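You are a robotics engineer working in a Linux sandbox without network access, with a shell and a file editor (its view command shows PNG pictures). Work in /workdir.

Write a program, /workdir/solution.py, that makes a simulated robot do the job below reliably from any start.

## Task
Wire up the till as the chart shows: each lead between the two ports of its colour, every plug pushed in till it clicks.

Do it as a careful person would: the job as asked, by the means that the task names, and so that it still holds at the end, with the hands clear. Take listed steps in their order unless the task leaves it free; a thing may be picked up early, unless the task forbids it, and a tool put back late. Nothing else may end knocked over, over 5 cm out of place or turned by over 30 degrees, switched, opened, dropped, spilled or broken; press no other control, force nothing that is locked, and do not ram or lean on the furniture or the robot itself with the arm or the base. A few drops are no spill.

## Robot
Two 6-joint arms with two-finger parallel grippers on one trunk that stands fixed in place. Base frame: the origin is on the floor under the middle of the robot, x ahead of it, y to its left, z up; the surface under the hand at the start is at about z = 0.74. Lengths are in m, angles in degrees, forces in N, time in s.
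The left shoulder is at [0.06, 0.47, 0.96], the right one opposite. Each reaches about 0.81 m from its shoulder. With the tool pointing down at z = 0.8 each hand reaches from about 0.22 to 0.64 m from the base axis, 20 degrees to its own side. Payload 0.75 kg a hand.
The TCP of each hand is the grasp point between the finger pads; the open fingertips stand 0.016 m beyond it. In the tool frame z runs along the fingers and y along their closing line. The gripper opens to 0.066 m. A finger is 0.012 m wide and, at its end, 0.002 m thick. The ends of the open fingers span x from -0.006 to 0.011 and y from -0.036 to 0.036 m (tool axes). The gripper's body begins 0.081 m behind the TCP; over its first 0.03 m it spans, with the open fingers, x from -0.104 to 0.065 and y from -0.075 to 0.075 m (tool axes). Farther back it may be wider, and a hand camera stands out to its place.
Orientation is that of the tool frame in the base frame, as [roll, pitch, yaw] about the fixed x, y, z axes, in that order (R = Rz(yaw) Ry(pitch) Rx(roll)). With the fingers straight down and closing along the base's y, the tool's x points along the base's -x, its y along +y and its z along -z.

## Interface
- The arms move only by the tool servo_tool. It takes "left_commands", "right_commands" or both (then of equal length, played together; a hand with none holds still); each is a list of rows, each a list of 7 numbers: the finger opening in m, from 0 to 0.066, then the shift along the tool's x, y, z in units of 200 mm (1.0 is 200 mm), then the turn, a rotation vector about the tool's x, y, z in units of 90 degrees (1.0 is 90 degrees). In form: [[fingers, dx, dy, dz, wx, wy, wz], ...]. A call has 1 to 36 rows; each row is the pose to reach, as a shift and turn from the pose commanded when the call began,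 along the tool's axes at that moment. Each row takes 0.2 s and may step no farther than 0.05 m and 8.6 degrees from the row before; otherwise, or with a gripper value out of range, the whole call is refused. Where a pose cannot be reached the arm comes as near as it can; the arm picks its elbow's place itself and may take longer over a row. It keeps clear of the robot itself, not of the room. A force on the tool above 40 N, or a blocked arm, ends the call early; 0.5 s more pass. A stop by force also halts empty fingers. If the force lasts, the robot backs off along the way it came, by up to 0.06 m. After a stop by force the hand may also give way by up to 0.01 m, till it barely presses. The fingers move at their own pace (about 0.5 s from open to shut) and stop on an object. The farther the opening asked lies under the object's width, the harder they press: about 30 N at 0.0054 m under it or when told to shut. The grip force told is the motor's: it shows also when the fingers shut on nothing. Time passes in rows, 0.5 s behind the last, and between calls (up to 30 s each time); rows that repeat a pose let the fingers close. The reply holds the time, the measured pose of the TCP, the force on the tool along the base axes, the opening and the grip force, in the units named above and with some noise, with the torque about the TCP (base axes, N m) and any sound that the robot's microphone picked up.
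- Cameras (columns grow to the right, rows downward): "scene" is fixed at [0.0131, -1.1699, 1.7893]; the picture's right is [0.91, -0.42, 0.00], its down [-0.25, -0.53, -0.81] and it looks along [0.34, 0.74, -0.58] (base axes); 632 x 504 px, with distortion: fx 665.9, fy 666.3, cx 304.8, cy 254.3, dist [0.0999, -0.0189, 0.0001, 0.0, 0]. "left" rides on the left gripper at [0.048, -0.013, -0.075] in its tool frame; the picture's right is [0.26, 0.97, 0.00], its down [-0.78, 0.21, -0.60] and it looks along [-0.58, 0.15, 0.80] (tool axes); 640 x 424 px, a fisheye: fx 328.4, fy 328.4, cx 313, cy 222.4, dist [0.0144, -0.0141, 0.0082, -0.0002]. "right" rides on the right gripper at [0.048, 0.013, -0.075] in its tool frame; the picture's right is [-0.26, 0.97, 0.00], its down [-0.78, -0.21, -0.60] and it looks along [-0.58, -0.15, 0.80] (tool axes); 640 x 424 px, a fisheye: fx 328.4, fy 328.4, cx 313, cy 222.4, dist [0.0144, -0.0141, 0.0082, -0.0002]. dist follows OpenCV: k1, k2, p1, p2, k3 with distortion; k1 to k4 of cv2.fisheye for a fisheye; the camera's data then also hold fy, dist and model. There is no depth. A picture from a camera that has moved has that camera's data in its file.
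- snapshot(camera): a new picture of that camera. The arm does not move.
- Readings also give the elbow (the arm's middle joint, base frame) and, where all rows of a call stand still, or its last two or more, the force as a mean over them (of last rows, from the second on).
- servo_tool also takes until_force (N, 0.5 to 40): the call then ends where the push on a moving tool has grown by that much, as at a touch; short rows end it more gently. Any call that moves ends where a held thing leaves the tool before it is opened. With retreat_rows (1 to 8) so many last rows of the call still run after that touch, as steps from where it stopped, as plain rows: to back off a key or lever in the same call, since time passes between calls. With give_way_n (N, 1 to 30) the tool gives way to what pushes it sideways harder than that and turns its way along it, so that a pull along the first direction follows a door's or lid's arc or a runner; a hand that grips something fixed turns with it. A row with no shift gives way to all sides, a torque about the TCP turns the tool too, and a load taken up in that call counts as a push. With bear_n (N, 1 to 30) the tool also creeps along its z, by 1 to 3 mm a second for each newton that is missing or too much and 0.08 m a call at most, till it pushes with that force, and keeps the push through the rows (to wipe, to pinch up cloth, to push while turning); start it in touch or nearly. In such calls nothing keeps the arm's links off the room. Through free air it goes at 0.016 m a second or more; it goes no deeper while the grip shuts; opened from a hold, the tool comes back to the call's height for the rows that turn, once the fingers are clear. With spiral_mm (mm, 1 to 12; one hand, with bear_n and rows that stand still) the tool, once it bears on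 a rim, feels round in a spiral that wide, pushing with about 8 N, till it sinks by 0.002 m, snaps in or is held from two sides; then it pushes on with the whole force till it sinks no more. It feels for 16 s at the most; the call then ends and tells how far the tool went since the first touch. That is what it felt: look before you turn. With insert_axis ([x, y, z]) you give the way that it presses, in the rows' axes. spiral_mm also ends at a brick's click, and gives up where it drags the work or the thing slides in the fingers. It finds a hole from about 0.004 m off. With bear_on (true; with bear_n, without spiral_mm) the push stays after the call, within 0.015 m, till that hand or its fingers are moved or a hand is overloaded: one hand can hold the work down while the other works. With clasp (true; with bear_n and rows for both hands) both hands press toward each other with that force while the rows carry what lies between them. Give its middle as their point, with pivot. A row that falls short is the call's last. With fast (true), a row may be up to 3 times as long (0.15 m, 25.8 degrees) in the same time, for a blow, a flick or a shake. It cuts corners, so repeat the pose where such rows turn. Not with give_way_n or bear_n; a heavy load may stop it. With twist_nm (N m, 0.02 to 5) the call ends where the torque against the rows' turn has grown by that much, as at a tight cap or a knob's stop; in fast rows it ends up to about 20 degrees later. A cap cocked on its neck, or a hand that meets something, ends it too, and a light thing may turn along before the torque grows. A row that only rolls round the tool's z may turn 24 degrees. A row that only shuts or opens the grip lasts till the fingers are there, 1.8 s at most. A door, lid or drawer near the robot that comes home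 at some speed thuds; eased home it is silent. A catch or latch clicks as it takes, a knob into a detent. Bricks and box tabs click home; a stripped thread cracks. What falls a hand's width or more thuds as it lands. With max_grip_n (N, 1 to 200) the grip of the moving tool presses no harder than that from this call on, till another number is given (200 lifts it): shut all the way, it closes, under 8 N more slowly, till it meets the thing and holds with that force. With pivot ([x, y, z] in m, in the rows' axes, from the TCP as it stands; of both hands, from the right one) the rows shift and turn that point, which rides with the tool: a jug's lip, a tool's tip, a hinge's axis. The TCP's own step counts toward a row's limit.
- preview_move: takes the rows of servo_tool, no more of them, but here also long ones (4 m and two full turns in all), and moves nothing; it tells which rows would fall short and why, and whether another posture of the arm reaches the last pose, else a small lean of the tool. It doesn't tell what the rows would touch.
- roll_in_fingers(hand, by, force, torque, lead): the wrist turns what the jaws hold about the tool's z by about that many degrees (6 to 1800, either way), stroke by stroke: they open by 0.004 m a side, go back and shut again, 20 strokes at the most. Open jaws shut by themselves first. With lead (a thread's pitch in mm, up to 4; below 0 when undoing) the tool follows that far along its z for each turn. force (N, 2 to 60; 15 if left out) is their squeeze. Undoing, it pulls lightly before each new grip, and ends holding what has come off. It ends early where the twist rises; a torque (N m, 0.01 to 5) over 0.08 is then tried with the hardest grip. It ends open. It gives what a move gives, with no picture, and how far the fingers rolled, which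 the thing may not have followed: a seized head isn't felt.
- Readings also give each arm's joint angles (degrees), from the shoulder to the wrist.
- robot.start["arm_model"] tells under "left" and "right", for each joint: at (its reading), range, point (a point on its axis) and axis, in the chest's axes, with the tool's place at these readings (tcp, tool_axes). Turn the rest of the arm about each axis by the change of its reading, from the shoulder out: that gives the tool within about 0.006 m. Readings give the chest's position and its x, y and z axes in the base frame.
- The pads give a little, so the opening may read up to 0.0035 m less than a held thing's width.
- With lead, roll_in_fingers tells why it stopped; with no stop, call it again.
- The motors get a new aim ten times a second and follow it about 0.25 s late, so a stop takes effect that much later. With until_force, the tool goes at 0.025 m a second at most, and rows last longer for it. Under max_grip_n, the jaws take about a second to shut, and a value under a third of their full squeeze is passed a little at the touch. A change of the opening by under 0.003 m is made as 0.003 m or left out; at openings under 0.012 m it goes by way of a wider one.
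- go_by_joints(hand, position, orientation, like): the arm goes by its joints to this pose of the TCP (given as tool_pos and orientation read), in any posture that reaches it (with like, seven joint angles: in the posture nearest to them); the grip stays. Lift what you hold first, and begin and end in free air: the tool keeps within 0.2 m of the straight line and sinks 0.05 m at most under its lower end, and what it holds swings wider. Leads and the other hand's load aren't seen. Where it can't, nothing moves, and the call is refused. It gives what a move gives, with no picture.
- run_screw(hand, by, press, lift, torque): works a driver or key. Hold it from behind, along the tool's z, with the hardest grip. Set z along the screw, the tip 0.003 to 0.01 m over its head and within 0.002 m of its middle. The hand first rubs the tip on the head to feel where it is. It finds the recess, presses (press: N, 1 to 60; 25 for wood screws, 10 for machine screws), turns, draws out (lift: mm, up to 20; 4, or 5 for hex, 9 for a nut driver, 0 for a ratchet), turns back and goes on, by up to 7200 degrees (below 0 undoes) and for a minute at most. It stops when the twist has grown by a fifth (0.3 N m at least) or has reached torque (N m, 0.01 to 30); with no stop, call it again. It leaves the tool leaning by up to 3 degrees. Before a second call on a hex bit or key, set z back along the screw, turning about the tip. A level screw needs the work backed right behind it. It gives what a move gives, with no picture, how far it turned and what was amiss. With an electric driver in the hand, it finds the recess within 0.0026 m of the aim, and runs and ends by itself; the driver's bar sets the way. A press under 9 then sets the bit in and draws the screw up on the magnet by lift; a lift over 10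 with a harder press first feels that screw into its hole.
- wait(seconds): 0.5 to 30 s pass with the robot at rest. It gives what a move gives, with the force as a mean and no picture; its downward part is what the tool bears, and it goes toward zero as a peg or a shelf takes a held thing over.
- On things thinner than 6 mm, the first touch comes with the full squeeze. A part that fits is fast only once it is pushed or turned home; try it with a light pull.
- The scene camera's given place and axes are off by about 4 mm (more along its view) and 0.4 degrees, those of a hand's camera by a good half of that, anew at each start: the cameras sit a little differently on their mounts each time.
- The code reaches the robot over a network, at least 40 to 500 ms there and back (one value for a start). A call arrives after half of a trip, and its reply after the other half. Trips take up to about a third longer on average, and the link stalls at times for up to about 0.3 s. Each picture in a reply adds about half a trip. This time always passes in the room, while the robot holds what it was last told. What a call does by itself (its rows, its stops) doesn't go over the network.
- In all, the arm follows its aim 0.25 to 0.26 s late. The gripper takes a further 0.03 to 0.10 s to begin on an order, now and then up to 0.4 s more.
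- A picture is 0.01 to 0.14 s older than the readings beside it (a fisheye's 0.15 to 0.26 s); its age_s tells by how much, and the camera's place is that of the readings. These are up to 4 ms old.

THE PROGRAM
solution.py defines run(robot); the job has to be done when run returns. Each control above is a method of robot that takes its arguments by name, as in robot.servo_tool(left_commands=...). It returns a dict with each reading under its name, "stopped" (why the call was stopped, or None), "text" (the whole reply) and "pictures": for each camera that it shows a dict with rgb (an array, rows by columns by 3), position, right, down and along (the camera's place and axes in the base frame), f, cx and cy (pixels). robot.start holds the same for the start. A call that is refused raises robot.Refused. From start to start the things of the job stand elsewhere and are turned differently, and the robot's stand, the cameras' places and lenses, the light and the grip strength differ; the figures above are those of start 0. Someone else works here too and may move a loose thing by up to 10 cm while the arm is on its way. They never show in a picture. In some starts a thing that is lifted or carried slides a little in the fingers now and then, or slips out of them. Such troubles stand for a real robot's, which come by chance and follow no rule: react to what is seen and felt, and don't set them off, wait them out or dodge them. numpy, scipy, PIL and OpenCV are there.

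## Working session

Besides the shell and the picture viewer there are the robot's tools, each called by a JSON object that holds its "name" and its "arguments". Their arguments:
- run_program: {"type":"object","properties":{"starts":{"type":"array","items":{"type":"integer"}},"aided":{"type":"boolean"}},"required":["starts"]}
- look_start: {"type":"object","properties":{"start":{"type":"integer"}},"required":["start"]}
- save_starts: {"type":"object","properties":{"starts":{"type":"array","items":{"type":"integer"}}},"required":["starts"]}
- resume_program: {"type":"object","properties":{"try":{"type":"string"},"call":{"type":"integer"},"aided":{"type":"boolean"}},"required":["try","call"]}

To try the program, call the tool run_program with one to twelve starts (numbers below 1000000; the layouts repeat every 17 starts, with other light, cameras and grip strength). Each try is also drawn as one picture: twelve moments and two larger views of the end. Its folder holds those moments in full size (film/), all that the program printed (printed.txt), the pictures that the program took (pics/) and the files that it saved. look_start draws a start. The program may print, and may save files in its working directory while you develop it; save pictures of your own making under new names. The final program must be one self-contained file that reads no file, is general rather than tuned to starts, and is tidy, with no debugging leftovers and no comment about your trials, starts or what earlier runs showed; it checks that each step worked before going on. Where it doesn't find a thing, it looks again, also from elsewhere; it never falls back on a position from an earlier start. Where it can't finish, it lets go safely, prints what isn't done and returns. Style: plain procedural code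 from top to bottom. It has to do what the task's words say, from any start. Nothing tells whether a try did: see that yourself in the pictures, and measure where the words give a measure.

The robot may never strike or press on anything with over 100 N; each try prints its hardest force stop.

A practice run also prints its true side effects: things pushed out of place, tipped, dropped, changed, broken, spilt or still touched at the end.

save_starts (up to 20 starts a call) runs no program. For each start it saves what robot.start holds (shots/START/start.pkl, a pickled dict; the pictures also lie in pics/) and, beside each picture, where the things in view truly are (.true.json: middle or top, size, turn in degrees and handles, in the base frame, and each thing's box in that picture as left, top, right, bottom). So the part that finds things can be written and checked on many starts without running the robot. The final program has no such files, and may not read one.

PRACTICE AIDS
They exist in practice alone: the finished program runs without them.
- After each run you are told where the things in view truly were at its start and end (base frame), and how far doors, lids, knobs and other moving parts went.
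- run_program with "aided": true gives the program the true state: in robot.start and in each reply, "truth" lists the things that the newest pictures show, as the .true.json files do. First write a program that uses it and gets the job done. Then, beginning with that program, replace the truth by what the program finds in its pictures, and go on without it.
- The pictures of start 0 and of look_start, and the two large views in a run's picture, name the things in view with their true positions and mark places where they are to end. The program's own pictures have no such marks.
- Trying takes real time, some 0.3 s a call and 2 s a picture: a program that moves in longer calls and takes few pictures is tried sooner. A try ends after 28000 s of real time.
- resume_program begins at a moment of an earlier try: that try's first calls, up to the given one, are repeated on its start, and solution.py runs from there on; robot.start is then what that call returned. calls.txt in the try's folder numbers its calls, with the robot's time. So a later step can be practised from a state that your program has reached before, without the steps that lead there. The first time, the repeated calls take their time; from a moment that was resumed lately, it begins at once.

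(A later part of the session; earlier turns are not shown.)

```bash
cd /workdir; cat src/d_world.py src/e_plan.py
```

```text
# ---------------------------------------------------------------- what stands where

def port_pose(port):
    return FACES[port["device"]] @ frame((0, port["offset"], 0))


def note_port(port, pose):
    FACES[port["device"]] = frame(pose[:3, 3], rot_z(heading(pose))) @ frame((0, -port["offset"], 0))


def empty_ports(colour):
    return [port for port in PORTS if port["colour"] == colour and not port["wired"]]


def seated(port):
    """The pose of a plug that is home in this port."""
    return port_pose(port) @ frame((-BODY[port["colour"]][0], 0, 0))


def plug_box(colour, pose):
    length = BODY[colour][0] + (TIP[colour] + BOOT[0]) / 2
    return pose @ frame(((TIP[colour] - BOOT[0]) / 2, 0, 0)), (length, *BODY[colour][1:])


def device_boxes():
    return [(face @ frame(((front + back) / 2, 0, top - 0.2 - PORT_Z)), ((back - front) / 2, half, 0.2))
            for name, face in FACES.items() for front, back, half, top in DEVICES[name]["boxes"]]


def obstacles(loose=()):
    """The boxes to keep clear of: the deck, the devices, the plugs in them and these loose plugs."""
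    boxes = [(frame((DECK[0] - 0.5, 0, DECK[1] - 0.02)), (0.5, 1.0, 0.02))] + device_boxes()
    boxes += [plug_box(port["colour"], seated(port)) for port in PORTS if port["wired"]]
    return boxes + [plug_box(plug["colour"], plug["pose"]) for plug in loose]


def clearance(points, boxes):
    into = np.array([inverse(pose) for pose, _ in boxes])
    local = points @ into[:, :3, :3].transpose(0, 2, 1) + into[:, None, :3, 3]
    return box_distance(local, np.array([half for _, half in boxes])[:, None], 0).min()


def finger_points(opening, count=None):
    finger = FINGER[:count] + [0, opening / 2, 0]
    return np.vstack([finger, finger * [1, -1, 1]])


def hand_points(opening):
    return np.vstack([finger_points(opening), GRIPPER])


def cords_at(points):
    cells = np.round((points[..., :2] - GRID[0, 0, :2]) / CELL).astype(int).clip(0, np.array(CORDS.shape) - 1)
    return CORDS[cells[..., 0], cells[..., 1]]


def on_open_table(view, plug):
    """False for what only seems to lie on the table: a spot inside a device, or one behind a plug that is home."""
    eye, place = view["camera"][:3, 3], plug["pose"][:3, 3]
    homes = [seated(port)[:3, 3] for port in PORTS if port["wired"] and port["colour"] == plug["colour"]]
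    return (clearance(place[None], obstacles()[:1] + device_boxes()) > 0
            and all(np.linalg.norm(np.cross(home - eye, unit(place - eye))) > 0.012 for home in homes))


def is_gone(view, plug):
    """Whether a near view shows bare table where the plug was."""
    shape = plug_look(view, plug["colour"], plug["pose"])[2]
    bare = view["wood"] & ~view["mask"][plug["colour"]]
    return gap(plug["pose"], view["camera"]) < 0.31 and shape.sum() > 50 and bare[shape].mean() > 0.8


def track_ports(view):
    """Moves a device whose empty port shows away from its place, and notes a port that has lost its plug."""
    for colour in COLOURS:
        for pose in find_ports(view, colour):
            port = min((port for port in PORTS if port["colour"] == colour), key=lambda port: gap(port_pose(port), pose))
            off = gap(port_pose(port), pose)
            if gap(pose, view["camera"]) < 0.3 and off < (0.025 if port["wired"] else 0.12):
                if off > 0.03 or port["lost"]:
                    note_port(port, pose)
                port["lost"] = port["wired"] = False


def take_in(view):
    """Brings the devices, the loose plugs and the map of the cords up to date. Gives the plugs that the view shows."""
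    track_ports(view)
    shown, bodies = [], np.zeros((len(COLOURS), *view["wood"].shape), bool)
    for colour, body in zip(COLOURS, bodies):
        seen = [plug for plug in find_plugs(view, colour) if on_open_table(view, plug)]
        seen.sort(key=lambda plug: -plug["merit"])
        known = [plug for plug in LOOSE[colour] if not is_gone(view, plug)]
        LOOSE[colour] = []
        for plug in [plug for plug in seen if gap(plug["pose"], view["camera"]) < 0.31] + known + seen:
            apart = all(gap(plug["pose"], other["pose"]) > 0.013 for other in LOOSE[colour])
            if apart and len(LOOSE[colour]) < len(empty_ports(colour)):
                LOOSE[colour].append(plug)
                body |= ndimage.binary_dilation(plug_look(view, colour, plug["pose"])[2], iterations=4)
        shown += seen
    local = apply(inverse(view["camera"]), GRID)
    pixels, near = to_pixels(view["lens"], local), np.linalg.norm(local, axis=-1) < 0.31
    CORDS[near & (sample(view["wood"] | bodies.any(axis=0), pixels) > 0.5)] = 0
    for number, (colour, body) in enumerate(zip(COLOURS, bodies), 1):
        CORDS[near & (sample(view["mask"][colour] & ~body, pixels) > 0.5)] = number
    return shown


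def place_devices(marks, views):
    """Sets the devices' faces from the ports among the landmarks. False if they do not add up to the chart."""
    places = {}
    for colour in COLOURS:
        found = sorted((mark for mark in marks if mark["kind"] == ("port", colour)), key=lambda mark: -len(mark["sights"]))
        found = [mark_place(mark) for mark in found]
        pair = found[:1] + [place for place in found if np.linalg.norm(place - found[0]) > 0.04][:1]
        if len(pair) < 2:
            return False
        for port, place in zip(empty_ports(colour), sorted(pair, key=lambda place: -place[1])):
            places[port["device"], colour] = place
    for name, device in DEVICES.items():
        spots = np.array([places[name, colour] for colour in device["ports"]])
        offsets = np.array(list(device["ports"].values()))
        if len(spots) > 1:
            yaw = np.arctan2(spots[-1, 0] - spots[0, 0], spots[0, 1] - spots[-1, 1])
        else:
            poses = [(gap(pose, view["camera"]), pose) for view in views for pose in find_ports(view, *device["ports"])
                     if np.linalg.norm(pose[:3, 3] - spots[0]) < 0.03]
            yaw = np.average([heading(pose) for _, pose in poses], weights=[far ** -4 for far, _ in poses]) if poses else 0.0
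        middles = spots - offsets[:, None] * rot_z(yaw)[:, 1]
        if np.ptp(middles, axis=0).max() > 0.012:
            return False
        FACES[name] = frame([*middles.mean(axis=0)[:2], PORT_Z], rot_z(yaw))
    return True


# ---------------------------------------------------------------- routes

def post(hand, x, y, z, yaw, tilt):
    """A pose given for the left hand in metres and degrees, mirrored for the right one."""
    return frame((x, y * SIDE[hand], z), tool_turn(yaw * SIDE[hand] * RAD, tilt * RAD))


def route_margin(hand, path):
    """How far (m) the gripper stays off things along these readings."""
    points, boxes = hand_points(max(ARM[hand]["opening"], ARM[hand]["width"])), obstacles()
    points = np.vstack([points, PAD + [[-0.028, 0, 0.012], [0.025, 0, 0]]]) if ARM[hand]["opening"] == 0 else points
    places = [apply(true_tool(hand, q), points) for q in path]
    return min(min(clearance(place, boxes), place[:, 2].min() - TABLE_Z - 0.02) for place in places)


def travel(robot, hand, goal):
    """Goes through free air by the lowest route that keeps clear of things."""
    arm, here = ARM[hand], true_tool(hand)
    last = readings_for(hand, goal)
    enough = min(0.025, route_margin(hand, [arm["joints"]]), route_margin(hand, [last])) - 0.003
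    routes = []
    for inward, up in ((0, 0), (0, 0.025), (0.4, 0.025), (0, 0.06), (0.6, 0.06), (1, 0.11), (1, 0.17)):
        vias = [shifted(pose, (inward * (0.31 - pose[0, 3]), 0, np.clip(0.82 + up - pose[2, 3], 0, up))) for pose in (here, goal)]
        stops = [arm["joints"]] + [readings_for(hand, via) for via in vias if up] + [last]
        path = [q for a, b in zip(stops, stops[1:]) for q in swing(a, b)]
        routes.append((route_margin(hand, path), path))
        if routes[-1][0] >= enough and all(joint_room(q) > -3 for q in stops[1:]):
            break
    else:
        margin, path = max(routes, key=lambda route: route[0])
        if margin < min(0, enough):
            raise RuntimeError(f"the {hand} arm has no free route")
    follow(robot, hand, path)


def take_turn(robot, hand):
    """Parks the other arm, so that this one has the table to itself."""
    other = HANDS[1 - HANDS.index(hand)]
    parked = post(other, 0.28, 0.46, 1.0, 0, 0)
    if gap(true_tool(other), parked) > 0.05:
        travel(robot, other, parked)


# ---------------------------------------------------------------- choosing grips and places

def tool_at_port(port, held, depth, off=(0.0, 0.0)):
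    """The tool's pose with the held plug's tip this deep in the port; below zero it is before the face."""
    colour = port["colour"]
    return port_pose(port) @ frame((depth - BODY[colour][0] - TIP[colour], *off)) @ inverse(held)


def port_room(hand, port, held):
    """The joints' room in degrees while the held plug goes into the port; below zero it cannot be done."""
    home = tool_at_port(port, held, TIP[port["colour"]])
    if clearance(apply(home, hand_points(0.03)), obstacles()) < 0.003:
        return -1.0
    return min(joint_room(readings_for(hand, tool_at_port(port, held, depth))) for depth in (-0.05, 0.025))


def held_as_planned(tilt):
    return inverse(frame(-tool_turn(0, tilt * RAD) @ PAD - [0.004, 0, 0], tool_turn(0, tilt * RAD)))


def grip_opening(plug, grip):
    width = 2 * BOOT[1] if grip["along"] == BY_BOOT else 2 * BODY[plug["colour"]][2 if plug["on_side"] else 1]
    return width + grip["spare"]


def grasp_pose(plug, grip):
    """The tool's pose with the fingers on either side of the plug and their tips at the table."""
    yaw = heading(plug["pose"]) + np.pi * grip["reverse"]
    turn = tool_turn(yaw, grip["tilt"] * RAD, grip["lean"] * RAD)
    pose = frame(apply(plug["pose"], np.array([grip["along"], 0, 0])) - turn @ PAD, turn)
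    under = plug["pose"][2, 3] - BODY[plug["colour"]][1 if plug["on_side"] else 2]
    floor = np.clip(under, TABLE_Z - 0.003, TABLE_Z + 0.001)
    up = rot_z(yaw) @ rot_x(grip["lean"] * RAD)[:, 2]
    return shifted(pose, up / up[2] * (floor - apply(pose, finger_points(grip_opening(plug, grip), 4))[:, 2].min()))


def grip_trouble(plug, grip):
    """What speaks against a grip where the plug lies: little room for the joints, or things under the fingers."""
    pose, opening = grasp_pose(plug, grip), grip_opening(plug, grip)
    room = min(joint_room(readings_for(grip["hand"], backed(pose, back))) for back in (0, 0.07))
    if room < 0:
        return np.inf
    points = np.vstack([apply(backed(pose, back), hand_points(opening)) for back in (0, 0.015, 0.035)])
    fixed = clearance(points, obstacles())
    if fixed < 0.004 or apply(pose, GRIPPER)[:, 2].min() < TABLE_Z + 0.008:
        return np.inf
    others = [plug_box(p["colour"], p["pose"]) for plugs in LOOSE.values() for p in plugs if gap(p["pose"], plug["pose"]) > 0.008]
    others += [(seated(port) @ frame((-0.04, 0, -0.003)), (0.015, 0.004, 0.005)) for port in PORTS if port["wired"]]
    loose = clearance(points, others) if others else 1.0
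    across = np.linspace((opening - grip["spare"]) / 2 + 0.001, opening / 2 + 0.003, 5)
    swept = np.array([(x, side * y, 0.014) for x in np.linspace(-0.006, 0.012, 8) for y in across for side in (-1, 1)])
    cords = np.mean(cords_at(apply(pose, swept)) > 0)
    return (0.12 * max(0, 8 - room) + 150 * max(0, 0.01 - fixed) + 1200 * max(0, 0.003 - loose)
            + min(6, 50 * cords) + sum(2.5 * likeness(plug, grip, *miss) for miss in MISSES))


def likeness(plug, grip, missed_pose, missed_grip):
    """How much a grip resembles one that has failed."""
    if gap(plug["pose"], missed_pose) > 0.02:
        return 0.0
    return np.mean([grip[key] == missed_grip[key] for key in ("hand", "tilt", "lean", "reverse", "along")]) ** 3


def port_cost(plug, port):
    """A lead stays uncrossed if its left plug goes to its left port."""
    ports = empty_ports(plug["colour"])
    others = [p for p in LOOSE[plug["colour"]] if gap(p["pose"], plug["pose"]) > 0.008]
    if len(ports) < 2 or not others:
        return 0.0
    is_left = rot_z(heading(plug["pose"]))[:, 1] @ (plug["pose"] - others[0]["pose"])[:3, 3] > 0
    return 0.0 if is_left == (port is ports[0]) else 1.0


def choose_grip(plug, hands=HANDS, alongs=(-0.004, -0.009, 0.003, 0.009, BY_BOOT)):
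    """The best grip for a plug: one that takes it straight to a port, or else one to lay it somewhere better."""
    grips = []
    for hand in hands:
        for tilt in (25, 20, 30, 15, 35, 10, 40, 45, 0, -10, -20):
            ways = [(port_cost(plug, port) + 0.12 * max(0, 8 - room), port) for port in empty_ports(plug["colour"])
                    for room in [port_room(hand, port, held_as_planned(tilt))] if room > 0 and tilt >= 10 and not plug["on_side"]]
            way_cost, port = min(ways, key=lambda way: way[0], default=(0, None))
            for lean, reverse, along, spare in itertools.product((0, 10, -10, 20, -20, 30, -30, 38, -38), (False, True),
                                                                 alongs, (0.014, 0.008)):
                direct = port is not None and abs(lean) <= 20 and not reverse and abs(along + 0.003) < 0.007
                cost = way_cost + 0.02 * abs(tilt - 25) if direct else 3.5 + 0.02 * abs(tilt - (0 if plug["on_side"] else 15))
                cost += 0.07 * abs(lean) + 0.5 * reverse + 70 * abs(along + 0.004) + 0.5 * ((spare < 0.01) != (abs(lean) > 15))
                grips.append({"hand": hand, "tilt": tilt, "lean": lean, "reverse": reverse, "along": along, "spare": spare,
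                              "port": port if direct else None, "cost": cost})
    best = None
    for grip in sorted(grips, key=lambda grip: grip["cost"]):
        if best and grip["cost"] >= best["cost"]:
            break
        grip["cost"] += grip_trouble(plug, grip)
        if grip["cost"] < (best["cost"] if best else np.inf):
            best = grip
    return best


def cord_stretches(colour):
    """Straight stretches of a colour's cord, each as the plug whose boot it might be.
    The first lie a little way from the loose plug, or else from the cord's thickest spot."""
    cells = GRID[(CORDS == COLOURS.index(colour) + 1) & (GRID[..., 0] < min(face[0, 3] for face in FACES.values()) - 0.04)]
    if len(cells) < 30:
        return []
    apart = np.linalg.norm(cells[:, None] - cells, axis=-1)
    end = LOOSE[colour][0]["pose"][:3, 3] if LOOSE[colour] else cells[np.argmax(np.sum(apart < 0.009, axis=1))]
    stretches = []
    for i in np.argsort(abs(np.linalg.norm(cells - end, axis=1) - 0.055))[::12]:
        around = cells[apart[i] < 0.015, :2]
        spreads, axes = np.linalg.eigh(np.cov(around.T, bias=True))
        if spreads[0] < 0.0025 ** 2 and spreads[1] > 0.006 ** 2:
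            pose = lying_plug(colour, *around.mean(axis=0), np.arctan2(axes[1, 1], axes[0, 1]), False)
            stretches.append({"colour": colour, "on_side": False, "pose": pose @ frame((-BY_BOOT, 0, -0.001))})
    return stretches


def tool_at_rest(colour, held, spot, roll):
    """The tool's pose with the held plug at a spot (x, y, heading), rolled, and it or the gripper just on the table."""
    pose = frame([spot[0], spot[1], TABLE_Z], rot_z(spot[2]) @ rot_x(roll)) @ inverse(held)
    lowest = min(apply(pose, finger_points(0.02))[:, 2].min(), apply(pose, GRIPPER)[:, 2].min() - 0.008,
                 apply(pose @ held, plug_points(colour)[0])[:, 2].min())
    return shifted(pose, (0, 0, TABLE_Z + 0.0005 - lowest))


def choose_rest(hand, colour, held, on_side, port):
    """Where to lay the held plug so that a hand can take it to a port: the tool's pose there."""
    ports = [port] if port else empty_ports(colour)
    takers = [(h, tilt) for p in ports for h in HANDS for tilt in (15, 25, 35) if port_room(h, p, held_as_planned(tilt)) > 3]
    others = [p for plugs in LOOSE.values() for p in plugs]
    boxes, here = obstacles(others), true_tool(hand) @ held
    anchors = [port_pose(p) for p in PORTS if p["colour"] == colour and p["wired"]]
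    own = COLOURS.index(colour) + 1
    space = ndimage.distance_transform_edt((CORDS == 0) | (CORDS == own) & (len(anchors) > 0)) * CELL
    spots = []
    for x, y, yaw in itertools.product(np.arange(0.27, 0.48, 0.02), np.arange(-0.4, 0.36, 0.02), np.arange(-60, 61, 20) * RAD):
        plug = lying_plug(colour, x, y, yaw, False)
        axis = apply(plug, np.array([[a, 0, 0] for a in (-0.04, -0.02, 0, 0.02)]))
        cells = np.round((axis[:, :2] - GRID[0, 0, :2]) / CELL).astype(int)
        cost = 100 * max(0, 0.035 - space[cells[:, 0], cells[:, 1]].min()) + 4 * gap(plug, here) + 15 * max(0, 0.32 - x)
        cost += 0.5 * np.arccos(np.clip(plug[:3, 0] @ here[:3, 0], -1, 1)) + sum(30 * max(0, gap(plug, a) - 0.25) for a in anchors)
        spots.append((cost, (x, y, yaw), plug, axis))
    best = (np.inf, None)
    for cost, spot, plug, axis in sorted(spots, key=lambda s: s[0]):
        if cost >= best[0]:
            break
        cost += 80 * max(0, 0.045 - clearance(axis, boxes)) + 60 * max(0, 0.07 - clearance(axis, device_boxes()))
        if cost >= best[0]:
            continue
        rooms = [min(joint_room(readings_for(h, plug @ frame(turn=rot_z(swerve)) @ inverse(held_as_planned(tilt))))
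                     for swerve in (-0.6, 0.6)) for h, tilt in takers]
        cost += 0.3 * np.clip(12 - max(rooms, default=0), 0, 20)
        for roll in (48 * RAD, -48 * RAD) if on_side else (0.0,):
            pose = tool_at_rest(colour, held, spot, roll + on_side * np.sign(here[2, 1]) * np.pi / 2)
            room = min(joint_room(readings_for(hand, p)) for p in (pose, backed(pose, 0.07), shifted(pose, (0, 0, 0.05))))
            if cost < best[0] and room > 2 and clearance(apply(pose, hand_points(0.035)), boxes) > 0.008:
                best = (cost, pose)
    return best[1]
```

```bash
cd /workdir; cat src/f_act.py
```

```text
# ---------------------------------------------------------------- looking for things

def view_from(robot, hand, place):
    take_turn(robot, hand)
    travel(robot, hand, post(hand, *place))
    return look(robot, hand)


def survey(robot):
    """Looks over the table with both hands' cameras, learns the arms' errors and finds the devices and the plugs."""
    views = []
    for places in (POSTS[:6], POSTS[6:]):
        views += [view_from(robot, hand, place) for hand in HANDS[::-1] for place in places]
        marks = calibrate(views)
        if place_devices(marks, views):
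            for view in views:
                take_in(view)
            return
    raise RuntimeError("the eight ports were not all found")


def search(robot, colour):
    """Looks from one post after another, near the colour's cord first, till one of its loose plugs shows."""
    cord = GRID[CORDS == COLOURS.index(colour) + 1]
    middle = np.median(cord, axis=0) if len(cord) else np.zeros(3)
    for hand, place in sorted(itertools.product(HANDS, POSTS), key=lambda p: gap(post(p[0], *p[1]), frame(middle))):
        take_in(view_from(robot, hand, place))
        if LOOSE[colour]:
            return


def forget(plug):
    LOOSE[plug["colour"]] = [p for p in LOOSE[plug["colour"]] if gap(p["pose"], plug["pose"]) > 0.013]


def posts_before(pose):
    """The nearer hand, and the posts from which it can look at this spot on a device's face."""
    hand = min(HANDS, key=lambda hand: gap(pose, frame(ARM[hand]["shoulder"])))
    x, y = pose[:2, 3] * [1, SIDE[hand]]
    near = [(max(x - back, 0.3), y + aside, 0.88, 0, 35) for back in (0.12, 0.17) for aside in (0, 0.06, -0.06)]
    return hand, [place for place in near if joint_room(readings_for(hand, post(hand, *place))) > 0] + POSTS


def find_again(robot, port):
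    """Looks at a device from before it, and then from the posts, till its port shows."""
    hand, places = posts_before(port_pose(port))
    for place in places:
        take_in(view_from(robot, hand, place))
        if not port["lost"]:
            return
    port["lost"] = False
    raise RuntimeError(f"the {port['colour']} port of the {port['device']} was not found again")


def inspect(robot):
    """Looks at every port with the fingers wide open, so that a plug that has come out again is noticed."""
    for port in PORTS:
        hand, places = posts_before(port_pose(port))
        ARM[hand]["opening"] = 0.066
        take_in(view_from(robot, hand, places[0]))


def sight(robot, hand, plug, swerve):
    """The plug as a new picture shows it, if it has not moved far or turned by more than so many degrees."""
    view, colour = look(robot, hand), plug["colour"]
    near = [p for p in take_in(view) if p["colour"] == colour and gap(p["pose"], plug["pose"]) < 0.02]
    seen = [p for p in near if p["pose"][:3, 0] @ plug["pose"][:3, 0] >= np.cos(swerve * RAD)]
    if seen:
        return min(seen, key=lambda p: gap(p["pose"], plug["pose"]))
    pose, rim = fit(view, colour, plug_rim, plug["pose"], (0.003, 0.003, 0.003, 3, 3, 3), (10, 7, 4, 3, 2, 1.5))
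    if rim > 0.045 and plug_look(view, colour, pose)[0] > 0.55:
        return dict(plug, pose=pose)
    if not near:
        forget(plug)
    raise RuntimeError(f"the {colour} plug is not where it was")


def squared(held, on_side):
    """A plug's pose in the tool's frame as shut fingers leave it: in the middle, with its sides along the pads."""
    pitch = np.arctan2(held[2, 0], -held[0, 0])
    return frame(held[:3, 3] * [1, 0, 1], tool_turn(0, pitch).T @ rot_x(on_side * np.pi / 2))


def without(view, colour, doubtful):
    """The view less these points of a colour's outline."""
    return dict(view, edges={colour: [part[~doubtful] for part in view["edges"][colour]]})


def off_finger(view, colour, side):
    """How many pixels each point of a colour's outline lies off that finger's edge, toward the other finger."""
    hand = view["hand"]
    ends = apply(inverse(view["camera"]) @ true_tool(hand, view["joints"]), (FINGER_EDGE + [0, ARM[hand]["width"] / 2, 0]) * [1, side, 1])
    return view["edges"][colour][0] @ unit(np.cross(*ends)) * -side * view["lens"]["f"]


def check_load(view):
    """Measures how the held plug sits in the fingers. False if the picture does not show that clearly."""
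    arm = ARM[view["hand"]]
    load, tool, fits = arm["load"], true_tool(view["hand"], view["joints"]), []
    colour, near = load["colour"], np.sign(arm["mount"][1, 3])
    if arm["width"] < 0.014:
        view = without(view, colour, off_finger(view, colour, near) < MARGIN)
    spread = np.array([0.003, 0.002, 0.003, 0.5, 5, 0.5])[[0, 2, 1, 3, 5, 4] if load["on_side"] else range(6)]
    for pitch, x, z in itertools.product((0, -12, 12, -25, 25, -40, 40), (0, -0.004, 0.004), (0, 0.004, -0.004)):
        slid = frame(PAD + [x, 0, z], rot_y(pitch * RAD)) @ frame(-PAD) @ squared(load["pose"], load["on_side"])
        pose, rim = fit(view, colour, plug_rim, tool @ slid, spread)
        body, boot, _ = plug_look(view, colour, pose)
        fits.append((rim + 0.03 * body + 0.02 * boot, pose))
        if fits[0][0] > 0.095:
            break
    merit, pose = max(fits, key=lambda f: f[0])
    if merit > 0.075:
        load["pose"] = inverse(tool) @ pose
    return merit > 0.075


def check_port(view, port):
    """Measures where the port is, by the part of its rim that neither the fingers nor the held plug cut off.
    False if the picture does not show it near its place."""
    colour, fits = port["colour"], []
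    camera = inverse(true_tool(view["hand"], view["joints"]) @ ARM[view["hand"]]["load"]["pose"]) @ view["camera"]
    hidden = plug_rim(colour, camera[:3, 3], view["edges"][colour][0] @ camera[:3, :3].T)[0] < 0.0012
    view = without(view, colour, hidden | (np.minimum(off_finger(view, colour, 1), off_finger(view, colour, -1)) < MARGIN))
    for x, y in itertools.product((0, 0.006, -0.006), (0, 0.004, -0.004, 0.008, -0.008)):
        guess = port_pose(port) @ frame((x, y, 0))
        fits.append(fit(view, colour, plate_rim, guess, (0.005, 0.005, 0.001, 0.3, 0.3, 1)))
        if fits[0][1] > 0.06:
            break
    pose, rim = max(fits, key=lambda f: f[1])
    if rim > 0.035:
        sight_line = (pose - view["camera"])[:3, 3]
        note_port(port, shifted(pose, 0.5 * sight_line * (PORT_Z - pose[2, 3]) / min(sight_line[2], -0.04)))
    return rim > 0.035


# ---------------------------------------------------------------- handling a plug

def shut_at(robot, hand, pose):
    """Sets the open fingers down at this pose and shuts them."""
    go_straight(robot, hand, backed(pose, 0.012), backed(pose, 0.004), step=0.006)
    for _ in range(3):
        if gap(true_tool(hand), pose) > 0.012:
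            raise RuntimeError(f"the {hand} fingers do not get down to the table")
        nudge(robot, hand, pose)
        if abs(apply(inverse(pose), true_tool(hand)[:3, 3]) / [0.002, 0.0015, 0.001]).max() < 1 or ARM[hand]["force"][2] > 15:
            break
    set_fingers(robot, hand, 0.0)


def pick(robot, plug, grip):
    """Takes the plug off the table; the arm's load then tells how it is held."""
    hand, colour = grip["hand"], plug["colour"]
    arm = ARM[hand]
    take_turn(robot, hand)
    arm["opening"] = grip_opening(plug, grip)
    travel(robot, hand, backed(grasp_pose(plug, grip), 0.07))
    MISSES.append((plug["pose"], grip))
    plug = sight(robot, hand, plug, 180)
    MISSES.pop()
    grip = choose_grip(plug, [hand])
    if grip is None:
        raise RuntimeError(f"the {hand} hand cannot take the {colour} plug")
    MISSES.append((plug["pose"], grip))
    arm["opening"] = grip_opening(plug, grip)
    if abs(frame_twist(inverse(true_tool(hand)) @ backed(grasp_pose(plug, grip), 0.07)) / np.repeat([0.015, 0.2], 3)).max() > 1:
        travel(robot, hand, backed(grasp_pose(plug, grip), 0.07))
    go_straight(robot, hand, backed(grasp_pose(plug, grip), 0.022))
    plug = sight(robot, hand, plug, 20)
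    shut_at(robot, hand, grasp_pose(plug, grip))
    flat, edgewise = (abs(arm["width"] + 0.001 - 2 * half) < 0.0018 for half in BODY[colour][1:])
    by_boot = grip["along"] == BY_BOOT and 0.004 < arm["width"] < 0.011
    if not (flat or edgewise or by_boot):
        let_go(robot, hand, max(arm["width"] + 0.008, grip_opening(plug, grip)))
        raise RuntimeError(f"the fingers did not shut on the {colour} plug alone")
    MISSES.pop()
    forget(plug)
    on_side = plug["on_side"] if by_boot else not flat
    arm["load"] = {"colour": colour, "on_side": on_side, "port": grip["port"], "firm": not by_boot,
                   "pose": squared(inverse(true_tool(hand)) @ plug["pose"], on_side)}
    go_straight(robot, hand, shifted(true_tool(hand), (0, 0, 0.055)))
    arm["load"]["firm"] &= check_load(look(robot, hand))


def let_go(robot, hand, opening):
    """Opens the fingers, draws them back and looks at what they have left."""
    ease_off(robot, hand)
    ARM[hand]["load"] = None
    set_fingers(robot, hand, opening)
    draw_back(robot, hand, 0.065)
    view = look(robot, hand)
    take_in(view)
    return view


def lay_down(robot, hand):
    """Lays the held plug flat on the table, where it is easy to take to its port."""
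    arm = ARM[hand]
    load = arm["load"]
    rest = choose_rest(hand, load["colour"], load["pose"], load["on_side"], load["port"])
    if rest is None:
        raise RuntimeError(f"there is no place to lay the {load['colour']} plug")
    travel(robot, hand, shifted(rest, (0, 0, 0.045)))
    go_straight(robot, hand, shifted(rest, (0, 0, 0.003)), step=0.012)
    nudge(robot, hand, rest)
    let_go(robot, hand, max(arm["width"], 2 * BODY[load["colour"]][1]) + 0.012)


def tug(robot, colour):
    """Brings a plug that is hidden or hard to take into the open, by lifting its cord and laying it down elsewhere."""
    choices = [(grip["cost"] + 0.3 * rank, stretch, grip) for rank, stretch in enumerate(cord_stretches(colour)[:16])
               for grip in [choose_grip(stretch, alongs=(BY_BOOT,))] if grip]
    LOOSE[colour].clear()
    if not choices:
        raise RuntimeError(f"the {colour} lead cannot be taken")
    _, stretch, grip = min(choices, key=lambda choice: choice[0])
    hand, arm = grip["hand"], ARM[grip["hand"]]
    MISSES.append((stretch["pose"], grip))
    take_turn(robot, hand)
    arm["opening"] = grip_opening(stretch, grip)
    travel(robot, hand, backed(grasp_pose(stretch, grip), 0.07))
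    shut_at(robot, hand, grasp_pose(stretch, grip))
    arm["load"] = {"colour": colour, "on_side": False, "port": None, "firm": False,
                   "pose": squared(inverse(true_tool(hand)) @ stretch["pose"], False)}
    go_straight(robot, hand, shifted(true_tool(hand), (0, 0, 0.08)))
    lay_down(robot, hand)


def ports_in_reach(hand):
    """The empty ports that the held plug can go into, held as it is; the one it is meant for comes first."""
    load = ARM[hand]["load"]
    shallow = apply(inverse(load["pose"]), finger_points(0, 4))[:, 2].min() > 0.002
    if not load["firm"] or load["on_side"] or shallow or load["pose"][0, 0] > -0.55 or load["pose"][2, 0] < 0.05:
        return []
    ports = [port for port in empty_ports(load["colour"]) if port_room(hand, port, load["pose"]) > -1]
    return sorted(ports, key=lambda port: port is not load["port"])


def held_tip(hand):
    """Where the held plug's tip is in the tool's frame."""
    load = ARM[hand]["load"]
    return apply(load["pose"], np.array([BODY[load["colour"]][0] + TIP[load["colour"]], 0, 0]))


def tip_in_port(hand, port):
    return apply(inverse(port_pose(port)) @ true_tool(hand), held_tip(hand))


def line_up(robot, hand, port, off):
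    """Brings the plug up before the port, measuring both anew on the way. False if it has to be taken anew."""
    load = ARM[hand]["load"]
    travel(robot, hand, tool_at_port(port, load["pose"], -0.062, off + [0, 0.008]))
    for depth, above in ((-0.042, 0.004), (-0.026, 0.002)):
        go_straight(robot, hand, tool_at_port(port, load["pose"], depth, off + [0, above]), step=0.008)
        view = look(robot, hand)
        load["firm"] = check_load(view)
        if not any(other is port for other in ports_in_reach(hand)):
            return False
        if not check_port(view, port):
            port["lost"] = True
            raise RuntimeError(f"the {port['colour']} port of the {port['device']} is not where it was")
    return True


def creep(robot, hand, port, shift):
    """Moves the aim by a shift along the port's axes.
    The shoulder and the elbow have much play, so they only ever turn the way that leads into the port."""
    arm, axes = ARM[hand], port_pose(port)[:3, :3]
    step, inward = (readings_for(hand, shifted(true_tool(hand), axes @ s)) - arm["joints"] for s in (shift, [0.001, 0, 0]))
    way = np.r_[np.sign(step[0]) if abs(step[0]) > 0.05 * RAD else arm["way"][0], np.sign(inward[1:3]), arm["way"][3:]]
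    step[1:3] *= step[1:3] * way[1:3] > 0
    step += 0.6 * (way != arm["way"]) * way * (LAG[1] - LAG[0])
    arm["way"] = way
    step_aim(robot, hand, step)


def touch(robot, hand, port, off):
    """Creeps along the port's axis by sight till the tip meets something."""
    arm = ARM[hand]
    free = [arm["force"]]
    while len(free) < 15 and (tip := tip_in_port(hand, port))[0] < -0.004:
        creep(robot, hand, port, [np.clip(-0.4 * tip[0], 0.002, 0.005), *0.6 * (off - tip[1:])])
        free.append(arm["force"])
    for _ in range(14):
        tip = tip_in_port(hand, port)
        if (np.median(free[-4:], axis=0) - arm["force"]) @ port_pose(port)[:3, 0] > 1.2 or tip[0] > 0.005:
            return
        creep(robot, hand, port, [0.001, *0.4 * (off - tip[1:])])


def clicked():
    return any("snap" in sound for sound in HEARD)


def press(robot, hand, port):
    """Works the plug home with a light push and a wiggle, so that a light device does not slide away.
    The push grows only while the plug makes little headway."""
    arm, inward, most = ARM[hand], port_pose(port)[:3, 0], DEVICES[port["device"]]["push"]
    first = depth = tip_in_port(hand, port)[0]
    push, more, moved = 0.0, 3.0, 0.0
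    for count in range(26):
        push += more
        step = readings_for(hand, shifted(true_tool(hand), inward * moved)) - arm["joints"]
        aim = pose_for(hand, joints_for(hand, arm["aim"]) + step + more * inward @ jacobian(hand, held_tip(hand)) / STIFFNESS)
        send(robot, hand, [aim @ frame(turn=rot_z(angle)) for angle in np.tile(WIGGLE, 8)] + [aim] * 2)
        moved = max(0, tip_in_port(hand, port)[0] - depth)
        depth += moved
        blocked = count >= 4 and depth - first < 0.003
        if clicked() or blocked or depth - first > TIP[port["colour"]] + 0.012 or np.linalg.norm(arm["force"]) > 34:
            return
        more = 2.0 if count == 0 else min(most / 12, most - push) if moved < 0.0005 else -0.5 if moved > 0.002 and push > 5 else 0.0


def pull_out(robot, hand, port):
    here, outward = true_tool(hand), -port_pose(port)[:3, 0]
    angles = np.tile(WIGGLE, 16 if tip_in_port(hand, port)[0] > 0.005 else 0)
    wiggles = [shifted(here, outward * 0.0003 * k) @ frame(turn=rot_z(angle)) for k, angle in enumerate(angles)]
    go_straight(robot, hand, *wiggles, shifted(here, outward * 0.04), step=0.005)


def plug_in(robot, hand, port):
    """Puts the held plug into the port, or backs away with it if that fails."""
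    arm = ARM[hand]
    for _ in range(4):
        off = np.array(AIM_OFFSETS[port["tries"] % len(AIM_OFFSETS)])
        if not line_up(robot, hand, port, off):
            return
        port["tries"] += 1
        HEARD.clear()
        touch(robot, hand, port, off)
        press(robot, hand, port)
        ease_off(robot, hand)
        if clicked():
            port["wired"] = True
            let_go(robot, hand, arm["width"] + 0.011)
            return
        pull_out(robot, hand, port)
```

```bash
cd /workdir; cat src/g_main.py; cat dev/build.sh dev/rec.py dev/trace.py dev/x.py dev/full.py; ls dev runs 2>/dev/null | head -150
```

```text
# ---------------------------------------------------------------- the job

def urgency(plug):
    """A plug that lies close before a device is best taken while the ports above it are still empty."""
    return np.clip(150 * (0.09 - clearance(plug["pose"][None, :3, 3], device_boxes())), 0, 6)


def next_plug(robot, rounds):
    """The plug to take next, and the grip for it: easy ones first, and a lead that is begun before the others."""
    open_colours = [colour for colour in COLOURS if empty_ports(colour)]
    ranks = {colour: 2.5 * len(empty_ports(colour)) + 0.5 * ORDER.index(colour) + 2 * max(0, rounds[colour] - 4)
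             for colour in open_colours}
    first = min(ranks, key=ranks.get)
    if not LOOSE[first]:
        rounds[first] += 1
        search(robot, first)
    plugs = [plug for colour in open_colours for plug in LOOSE[colour] if sum(gap(plug["pose"], pose) < 0.02 for pose, _ in MISSES) < 4]
    choices = [(ranks[plug["colour"]] + grip["cost"] - urgency(plug), plug, grip) for plug in plugs for grip in [choose_grip(plug)] if grip]
    if not LOOSE[first] or not choices:
        rounds[first] += 1
        tug(robot, first)
        raise RuntimeError(f"the {first} lead had to be moved first")
    return min(choices, key=lambda choice: choice[0])[1:]


def empty_hands(robot):
    """After a mishap: a plug that is still held is laid down, and both hands come up clear of things."""
    for hand, arm in ARM.items():
        if arm["load"] and arm["width"] < 0.003:
            arm["load"] = None
        if true_tool(hand)[2, 3] < 0.8:
            ease_off(robot, hand)
            if not arm["load"] and arm["opening"] == 0:
                set_fingers(robot, hand, arm["width"] + 0.012)
            if arm["load"]:
                go_straight(robot, hand, shifted(true_tool(hand), -0.03 * (true_tool(hand) @ arm["load"]["pose"])[:3, 0]))
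            draw_back(robot, hand, 0.045)
        if arm["load"]:
            lay_down(robot, hand)
        arm["opening"] = max(arm["opening"], 0.03)


def wire_up(robot):
    rounds = dict.fromkeys(COLOURS, 0)
    for _ in range(40):
        try:
            empty_hands(robot)
            if all(port["wired"] for port in PORTS):
                inspect(robot)
            if all(port["wired"] for port in PORTS) or any(port["tries"] > 10 for port in PORTS):
                return
            for port in PORTS:
                if port["lost"]:
                    find_again(robot, port)
            plug, grip = next_plug(robot, rounds)
            rounds[plug["colour"]] += 1
            pick(robot, plug, grip)
            for port in ports_in_reach(grip["hand"])[:1]:
                plug_in(robot, grip["hand"], port)
        except (RuntimeError, robot.Refused) as trouble:
            print(f"Trying again: {trouble}.")


def job(robot):
    for hand in HANDS:
        set_up_arm(robot.start, hand)
    try:
        survey(robot)
        wire_up(robot)
    except (RuntimeError, robot.Refused) as trouble:
        print(f"Giving up: {trouble}.")
    try:
        empty_hands(robot)
        for hand in HANDS:
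            take_turn(robot, hand)
    except (RuntimeError, robot.Refused) as trouble:
        print(f"The hands could not be cleared: {trouble}.")
    for port in PORTS:
        if not port["wired"]:
            print(f"Not done: the {port['colour']} port of the {port['device']} has no plug.")
#!/bin/bash
# dev/build.sh experiment
cd /workdir; cat src/[a-h]_*.py dev/rec.py dev/trace.py dev/x.py dev/$1.py > solution.py; python -m py_compile solution.py && wc -l solution.py
# ---- development only
import pickle, time, copy, traceback
np.set_printoptions(precision=4,suppress=True,linewidth=200)
LOG=[]
class Rec:
    def __init__(s,robot):
        s.r=robot; s.start=robot.start; s.Refused=robot.Refused; s.n=0
        LOG.append(s.keep('start',{},robot.start))
    def keep(s,name,kw,r):
        d=dict(r); d['pictures']={c:dict(p) for c,p in r.get('pictures',{}).items()}; d['call']=name; d['kw']=kw; d['arm']=copy.deepcopy(ARM); return d
    def __getattr__(s,name):
        def f(**kw):
            r=getattr(s.r,name)(**kw); s.n+=1; LOG.append(s.keep(name,kw,r)); return r
        return f
def dump(): pickle.dump(LOG,open('log.pkl','wb'))
def extra(r): return [l for l in r['text'].split('\n') if l.split(':')[0] not in r or 'reach' in l or 'heard' in l or 'went' in l or 'stopped' in l]
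def show(tag,r,h,ref=None):
    T=true_tool(h); a=ARM[h]
    e='' if ref is None else (frame_twist(inverse(ref)@T)*[1e3,1e3,1e3,1/RAD,1/RAD,1/RAD]).round(1)
    print(f'[{len(LOG)-1}]',tag,h,'t',r['time_s'],(T[:3,3]*1000).round(1),e,'dq',((a['joints']-joints_for(h,a['aim']))/RAD).round(2),'F',r.get(h+'_mean force',r[h+'_ft_force']),'w',r[h+'_gripper_width'],r[h+'_gripper_force'],r['stopped'],extra(r))
def pp(T): return f"{(T[:3,3]*1000).round(1)} {Rotation.from_matrix(T[:3,:3]).as_euler('xyz',degrees=True).round(1)}"
def run(robot):
    try: main(Rec(robot))
    except Exception: traceback.print_exc(file=__import__('sys').stdout)
    dump()
# ---- development only: tracing
def state(): return copy.deepcopy(dict(ARM=ARM,FACES=FACES,PORTS=PORTS,LOOSE=LOOSE,MISSES=MISSES))
_keep=Rec.keep
def _keep2(s,name,kw,r):
    d=_keep(s,name,kw,r); d.pop('arm'); d['state']=state()
    for p in d['pictures'].values():
        if 'rgb' in p: p['png']=cv2.imencode('.png',np.ascontiguousarray(p.pop('rgb')))[1]
    if name=='snapshot': d['cords']=np.uint8(CORDS)
    if r.get('stopped') or 'reach' in r.get('text','') or r.get('heard'): print(f'   [{len(LOG)}] !! stopped={r.get("stopped")} heard={r.get("heard")}',[l for l in r['text'].split('\n') if 'reach' in l or 'measured one' in l][:2])
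    return d
Rec.keep=_keep2
def gs(g): return None if g is None else f"{g['hand']} t{g['tilt']} l{g['lean']} {'REV ' if g['reverse'] else ''}a{g['along']*1000:.0f} s{g['spare']*1000:.0f} -> {g['port'] and g['port']['device']} {g['cost']:.1f}"
def ps(p): return f"{p['colour']}{' SIDE' if p['on_side'] else ''} {pp(p['pose'])}"
def hs(hand):
    l=ARM[hand]['load']
    return None if not l else f"{(l['pose'][:3,3]*1000).round(1)} tilt {np.degrees(np.arctan2(l['pose'][2,0],-l['pose'][0,0])):.1f} side {l['on_side']} firm {l['firm']} w {ARM[hand]['width']}"
def now(): return [d['time_s'] for d in LOG if 'time_s' in d][-1]
def truth(key):
    for d in LOG[::-1]:
        if d['pictures']: return [(t['centre'],t.get('yaw'),t.get('tilt')) for t in d.get('truth',[]) if key in t['name']]
def trace(name,before=None,after=None):
    f=globals()[name]
    def g(*a,**k):
        if before: print(f'[{len(LOG)-1}] t={now()} {name}',before(*a,**k))
        r=f(*a,**k)
        if after: print(f'[{len(LOG)-1}]    {name} ->',after(r,*a,**k))
        return r
    globals()[name]=g
def errs(): return ' | '.join(f"{h} {(e[:6]/RAD).round(1)} {(e[6:9]*1000).round(1)} {(e[9:12]/RAD).round(2)} {(e[12:15]*1000).round(1)} {(e[15:]/RAD).round(2)}" for h in HANDS for e in [ARM[h]['errors']])
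trace('survey',None,lambda r,*a: errs()+'\n'+'\n'.join(f'      {n} {pp(f)}' for n,f in FACES.items())+'\n'+'\n'.join('      '+ps(p) for v in LOOSE.values() for p in v))
trace('search',lambda r,c:c)
trace('pick',lambda r,p,g:ps(p)+' '+gs(g),lambda x,r,p,g:hs(g['hand']))
trace('find_again',lambda r,p:p['device']+pp(port_pose(p)),lambda x,r,p:pp(port_pose(p)))
trace('sight',None,lambda x,r,h,p,s:f"{ps(x)} rim {x['rim']:.3f} {truth(p['colour']+' plug') or ''}")
trace('grasp_pose') if 0 else None
trace('check_load',None,lambda x,v:f"{x} {hs(v['hand'])}")
trace('check_port',None,lambda x,v,p:f"{x} {pp(port_pose(p))} tip {(tip_in_port(v['hand'],p)*1000).round(1) if ARM[v['hand']]['load'] else ''}")
trace('lay_down',lambda r,h:hs(h),lambda x,r,h:[ps(p) for v in LOOSE.values() for p in v])
trace('plug_in',lambda r,h,p:f"{h} {p['device']} {p['colour']} room {port_room(h,p,ARM[h]['load']['pose']):.0f}",lambda x,r,h,p:p['wired'])
_touch=touch; _press=press; _creep=creep; FREE=[0]
def tr(key,near):
    T=[t for d in LOG[::-1] if d['pictures'] for t in d.get('truth',[]) if key in t['name']][:2 if 'plug' in key else 1]
    if not T: return None
    t=min(T,key=lambda t:np.linalg.norm(t['centre']-near)); return t['centre'],t['yaw']+90,t['tilt'],t['foot_top_z']
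def rel(port):
    p=tr(port['colour']+' plug',port_pose(port)[:3,3]); d=tr(port['device'],port_pose(port)[:3,3])
    if not p or not d: return '?'
    R=rot_z(d[1]*RAD); half={'printer':0.09,'scale':0.1,'till':0.1,'cash drawer':0.142}[port['device']]; v=(np.array(p[0])-d[0])@R
    return f"TRUE depth {1000*(v[0]+half+0.015+0.005+TIP[port['colour']]/2):.1f} y {1000*(v[1]-port['offset']):.1f} z {p[0][2]} plug yaw {p[1]} tilt {p[2]} dev {d[0][:2]} {d[1]}"
def spy(f,name,robot,hand,port,*a):
    global send
    rec=[]; ax=port_pose(port)[:3,:3]; old=send; F0=[]; lead0=joints_for(hand,ARM[hand]['aim'])-ARM[hand]['joints']
    def n(*b,**k):
        old(*b,**k); t=tip_in_port(hand,port); arm=ARM[hand]
        if name=='TOUCH':
            if t[0]<-0.003 or not F0: F0.append(arm['force']); FREE[0]=np.median(F0[-4:],axis=0)
            rec[:]=['%.1f,%.1f,%.1f'%tuple(t*1000)+'(%.1f)'%((FREE[0]-arm['force'])@ax[:,0])]
        else:
            F=np.linalg.solve(jacobian(hand,held_tip(hand))[:,:3].T,(STIFFNESS*(joints_for(hand,arm['aim'])-arm['joints']-lead0))[:3])@ax
            rec.append('%.1f(%.1f)'%(t[0]*1000,__import__('sys')._getframe(1).f_locals.get('push',0))); rec_last[:]=[(t*1000).round(1),((FREE[0]-arm['force'])@ax).round(0),round(np.linalg.norm(arm['force']))]
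    rec_last=[]; send=n; r=None
    try: r=f(robot,hand,port,*a)
    finally: send=old; print(f'[{len(LOG)-1}]    {name}',port['device'],port['colour'],hand,' '.join(rec).replace('-0,','0,'),*rec_last,'=>',clicked())
    return r
_note=note_port
def note_port(port,pose):
    if gap(port_pose(port),pose)>0.006: print(f'[{len(LOG)-1}]    MOVED',port['device'],port['colour'],pp(port_pose(port)),'->',pp(pose))
    _note(port,pose)
def touch(robot,hand,port,off): return spy(_touch,'TOUCH',robot,hand,port,off)
def press(robot,hand,port,*a):
    r=spy(_press,'PRESS',robot,hand,port,*a)
    if 'truth' in LOG[0]:
        listen(robot.snapshot(camera=hand)); print('         ',rel(port))
    return r
def restore(path,call):
    L=pickle.load(open(path+'/log.pkl','rb')); S=L[call+1]['state']
    ARM.update(S['ARM']); FACES.update(S['FACES']); LOOSE.update(S['LOOSE']); MISSES[:]=S['MISSES']; PORTS[:]=S['PORTS']; [p.setdefault('lost',False) for p in PORTS]
    CORDS[:]=[d['cords'] for d in L[:call+2] if 'cords' in d][-1]

_send=send
def send(*a,**k):
    if len(LOG)>CAP: raise SystemError('budget')
    return _send(*a,**k)
CAP=900
trace('tug',lambda r,c:c,lambda x,r,c:[ps(p) for p in LOOSE[c]])
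trace('inspect',None,lambda x,r:[p['wired'] for p in PORTS])
def main(robot): job(robot)
dev:
an.py
base.py
base2.py
build.sh
cam.py
col.py
e1.py
e10.py
e11.py
e12.py
e13.py
e14.py
e15.py
e16.py
e17.py
e18.py
e19.py
e2.py
e20.py
e21.py
e22.py
e23.py
e24.py
e25.py
e3.py
e4.py
e5.py
e6.py
e7.py
e8.py
e9.py
ed.py
err0.py
full.py
geo.py
kin.py
lib.py
mont.py
p.sh
queue.txt
rec.py
sheet.py
src_v1
t1.py
t10.py
t11.py
t12.py
t13.py
t14.py
t15.py
t16.py
t17.py
t18.py
t19.py
t2.py
t20.py
t21.py
t22.py
t23.py
t24.py
t25.py
t26.py
t27.py
t28.py
t29.py
t3.py
t30.py
t31.py
t32.py
t33.py
t34.py
t35.py
t36.py
t37.py
t38.py
t39.py
t4.py
t40.py
t41.py
t42.py
t43.py
t44.py
t45.py
t46.py
t47.py
t48.py
t49.py
t5.py
t6.py
t7.py
t8.py
t9.py
trace.py
v.py
vis.py
x.py
x_k.py
x_old.py
zoom.py

runs:
002_start0
003_start0
004_start0
004_start7
005_start0
006_start0
007_start0
008_start0
009_start0
010_start0
011_start0
012_start0
013_start0
014_start0
015_start0
016_start0
017_start0
018_start0
019_start0
020_start0
021_start0
022_start0
023_start0
024_start0
025_start1
025_start3
025_start6
026_start0
027_start0
028_start0
029_start0
030_start0
031_start0
032_start0
033_start0
033_start1
033_start3
033_start6
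033_start7
033_start8
034_start3
035_start3
036_start3
037_start3
038_start3
039_start3
040_start3
041_start3
```

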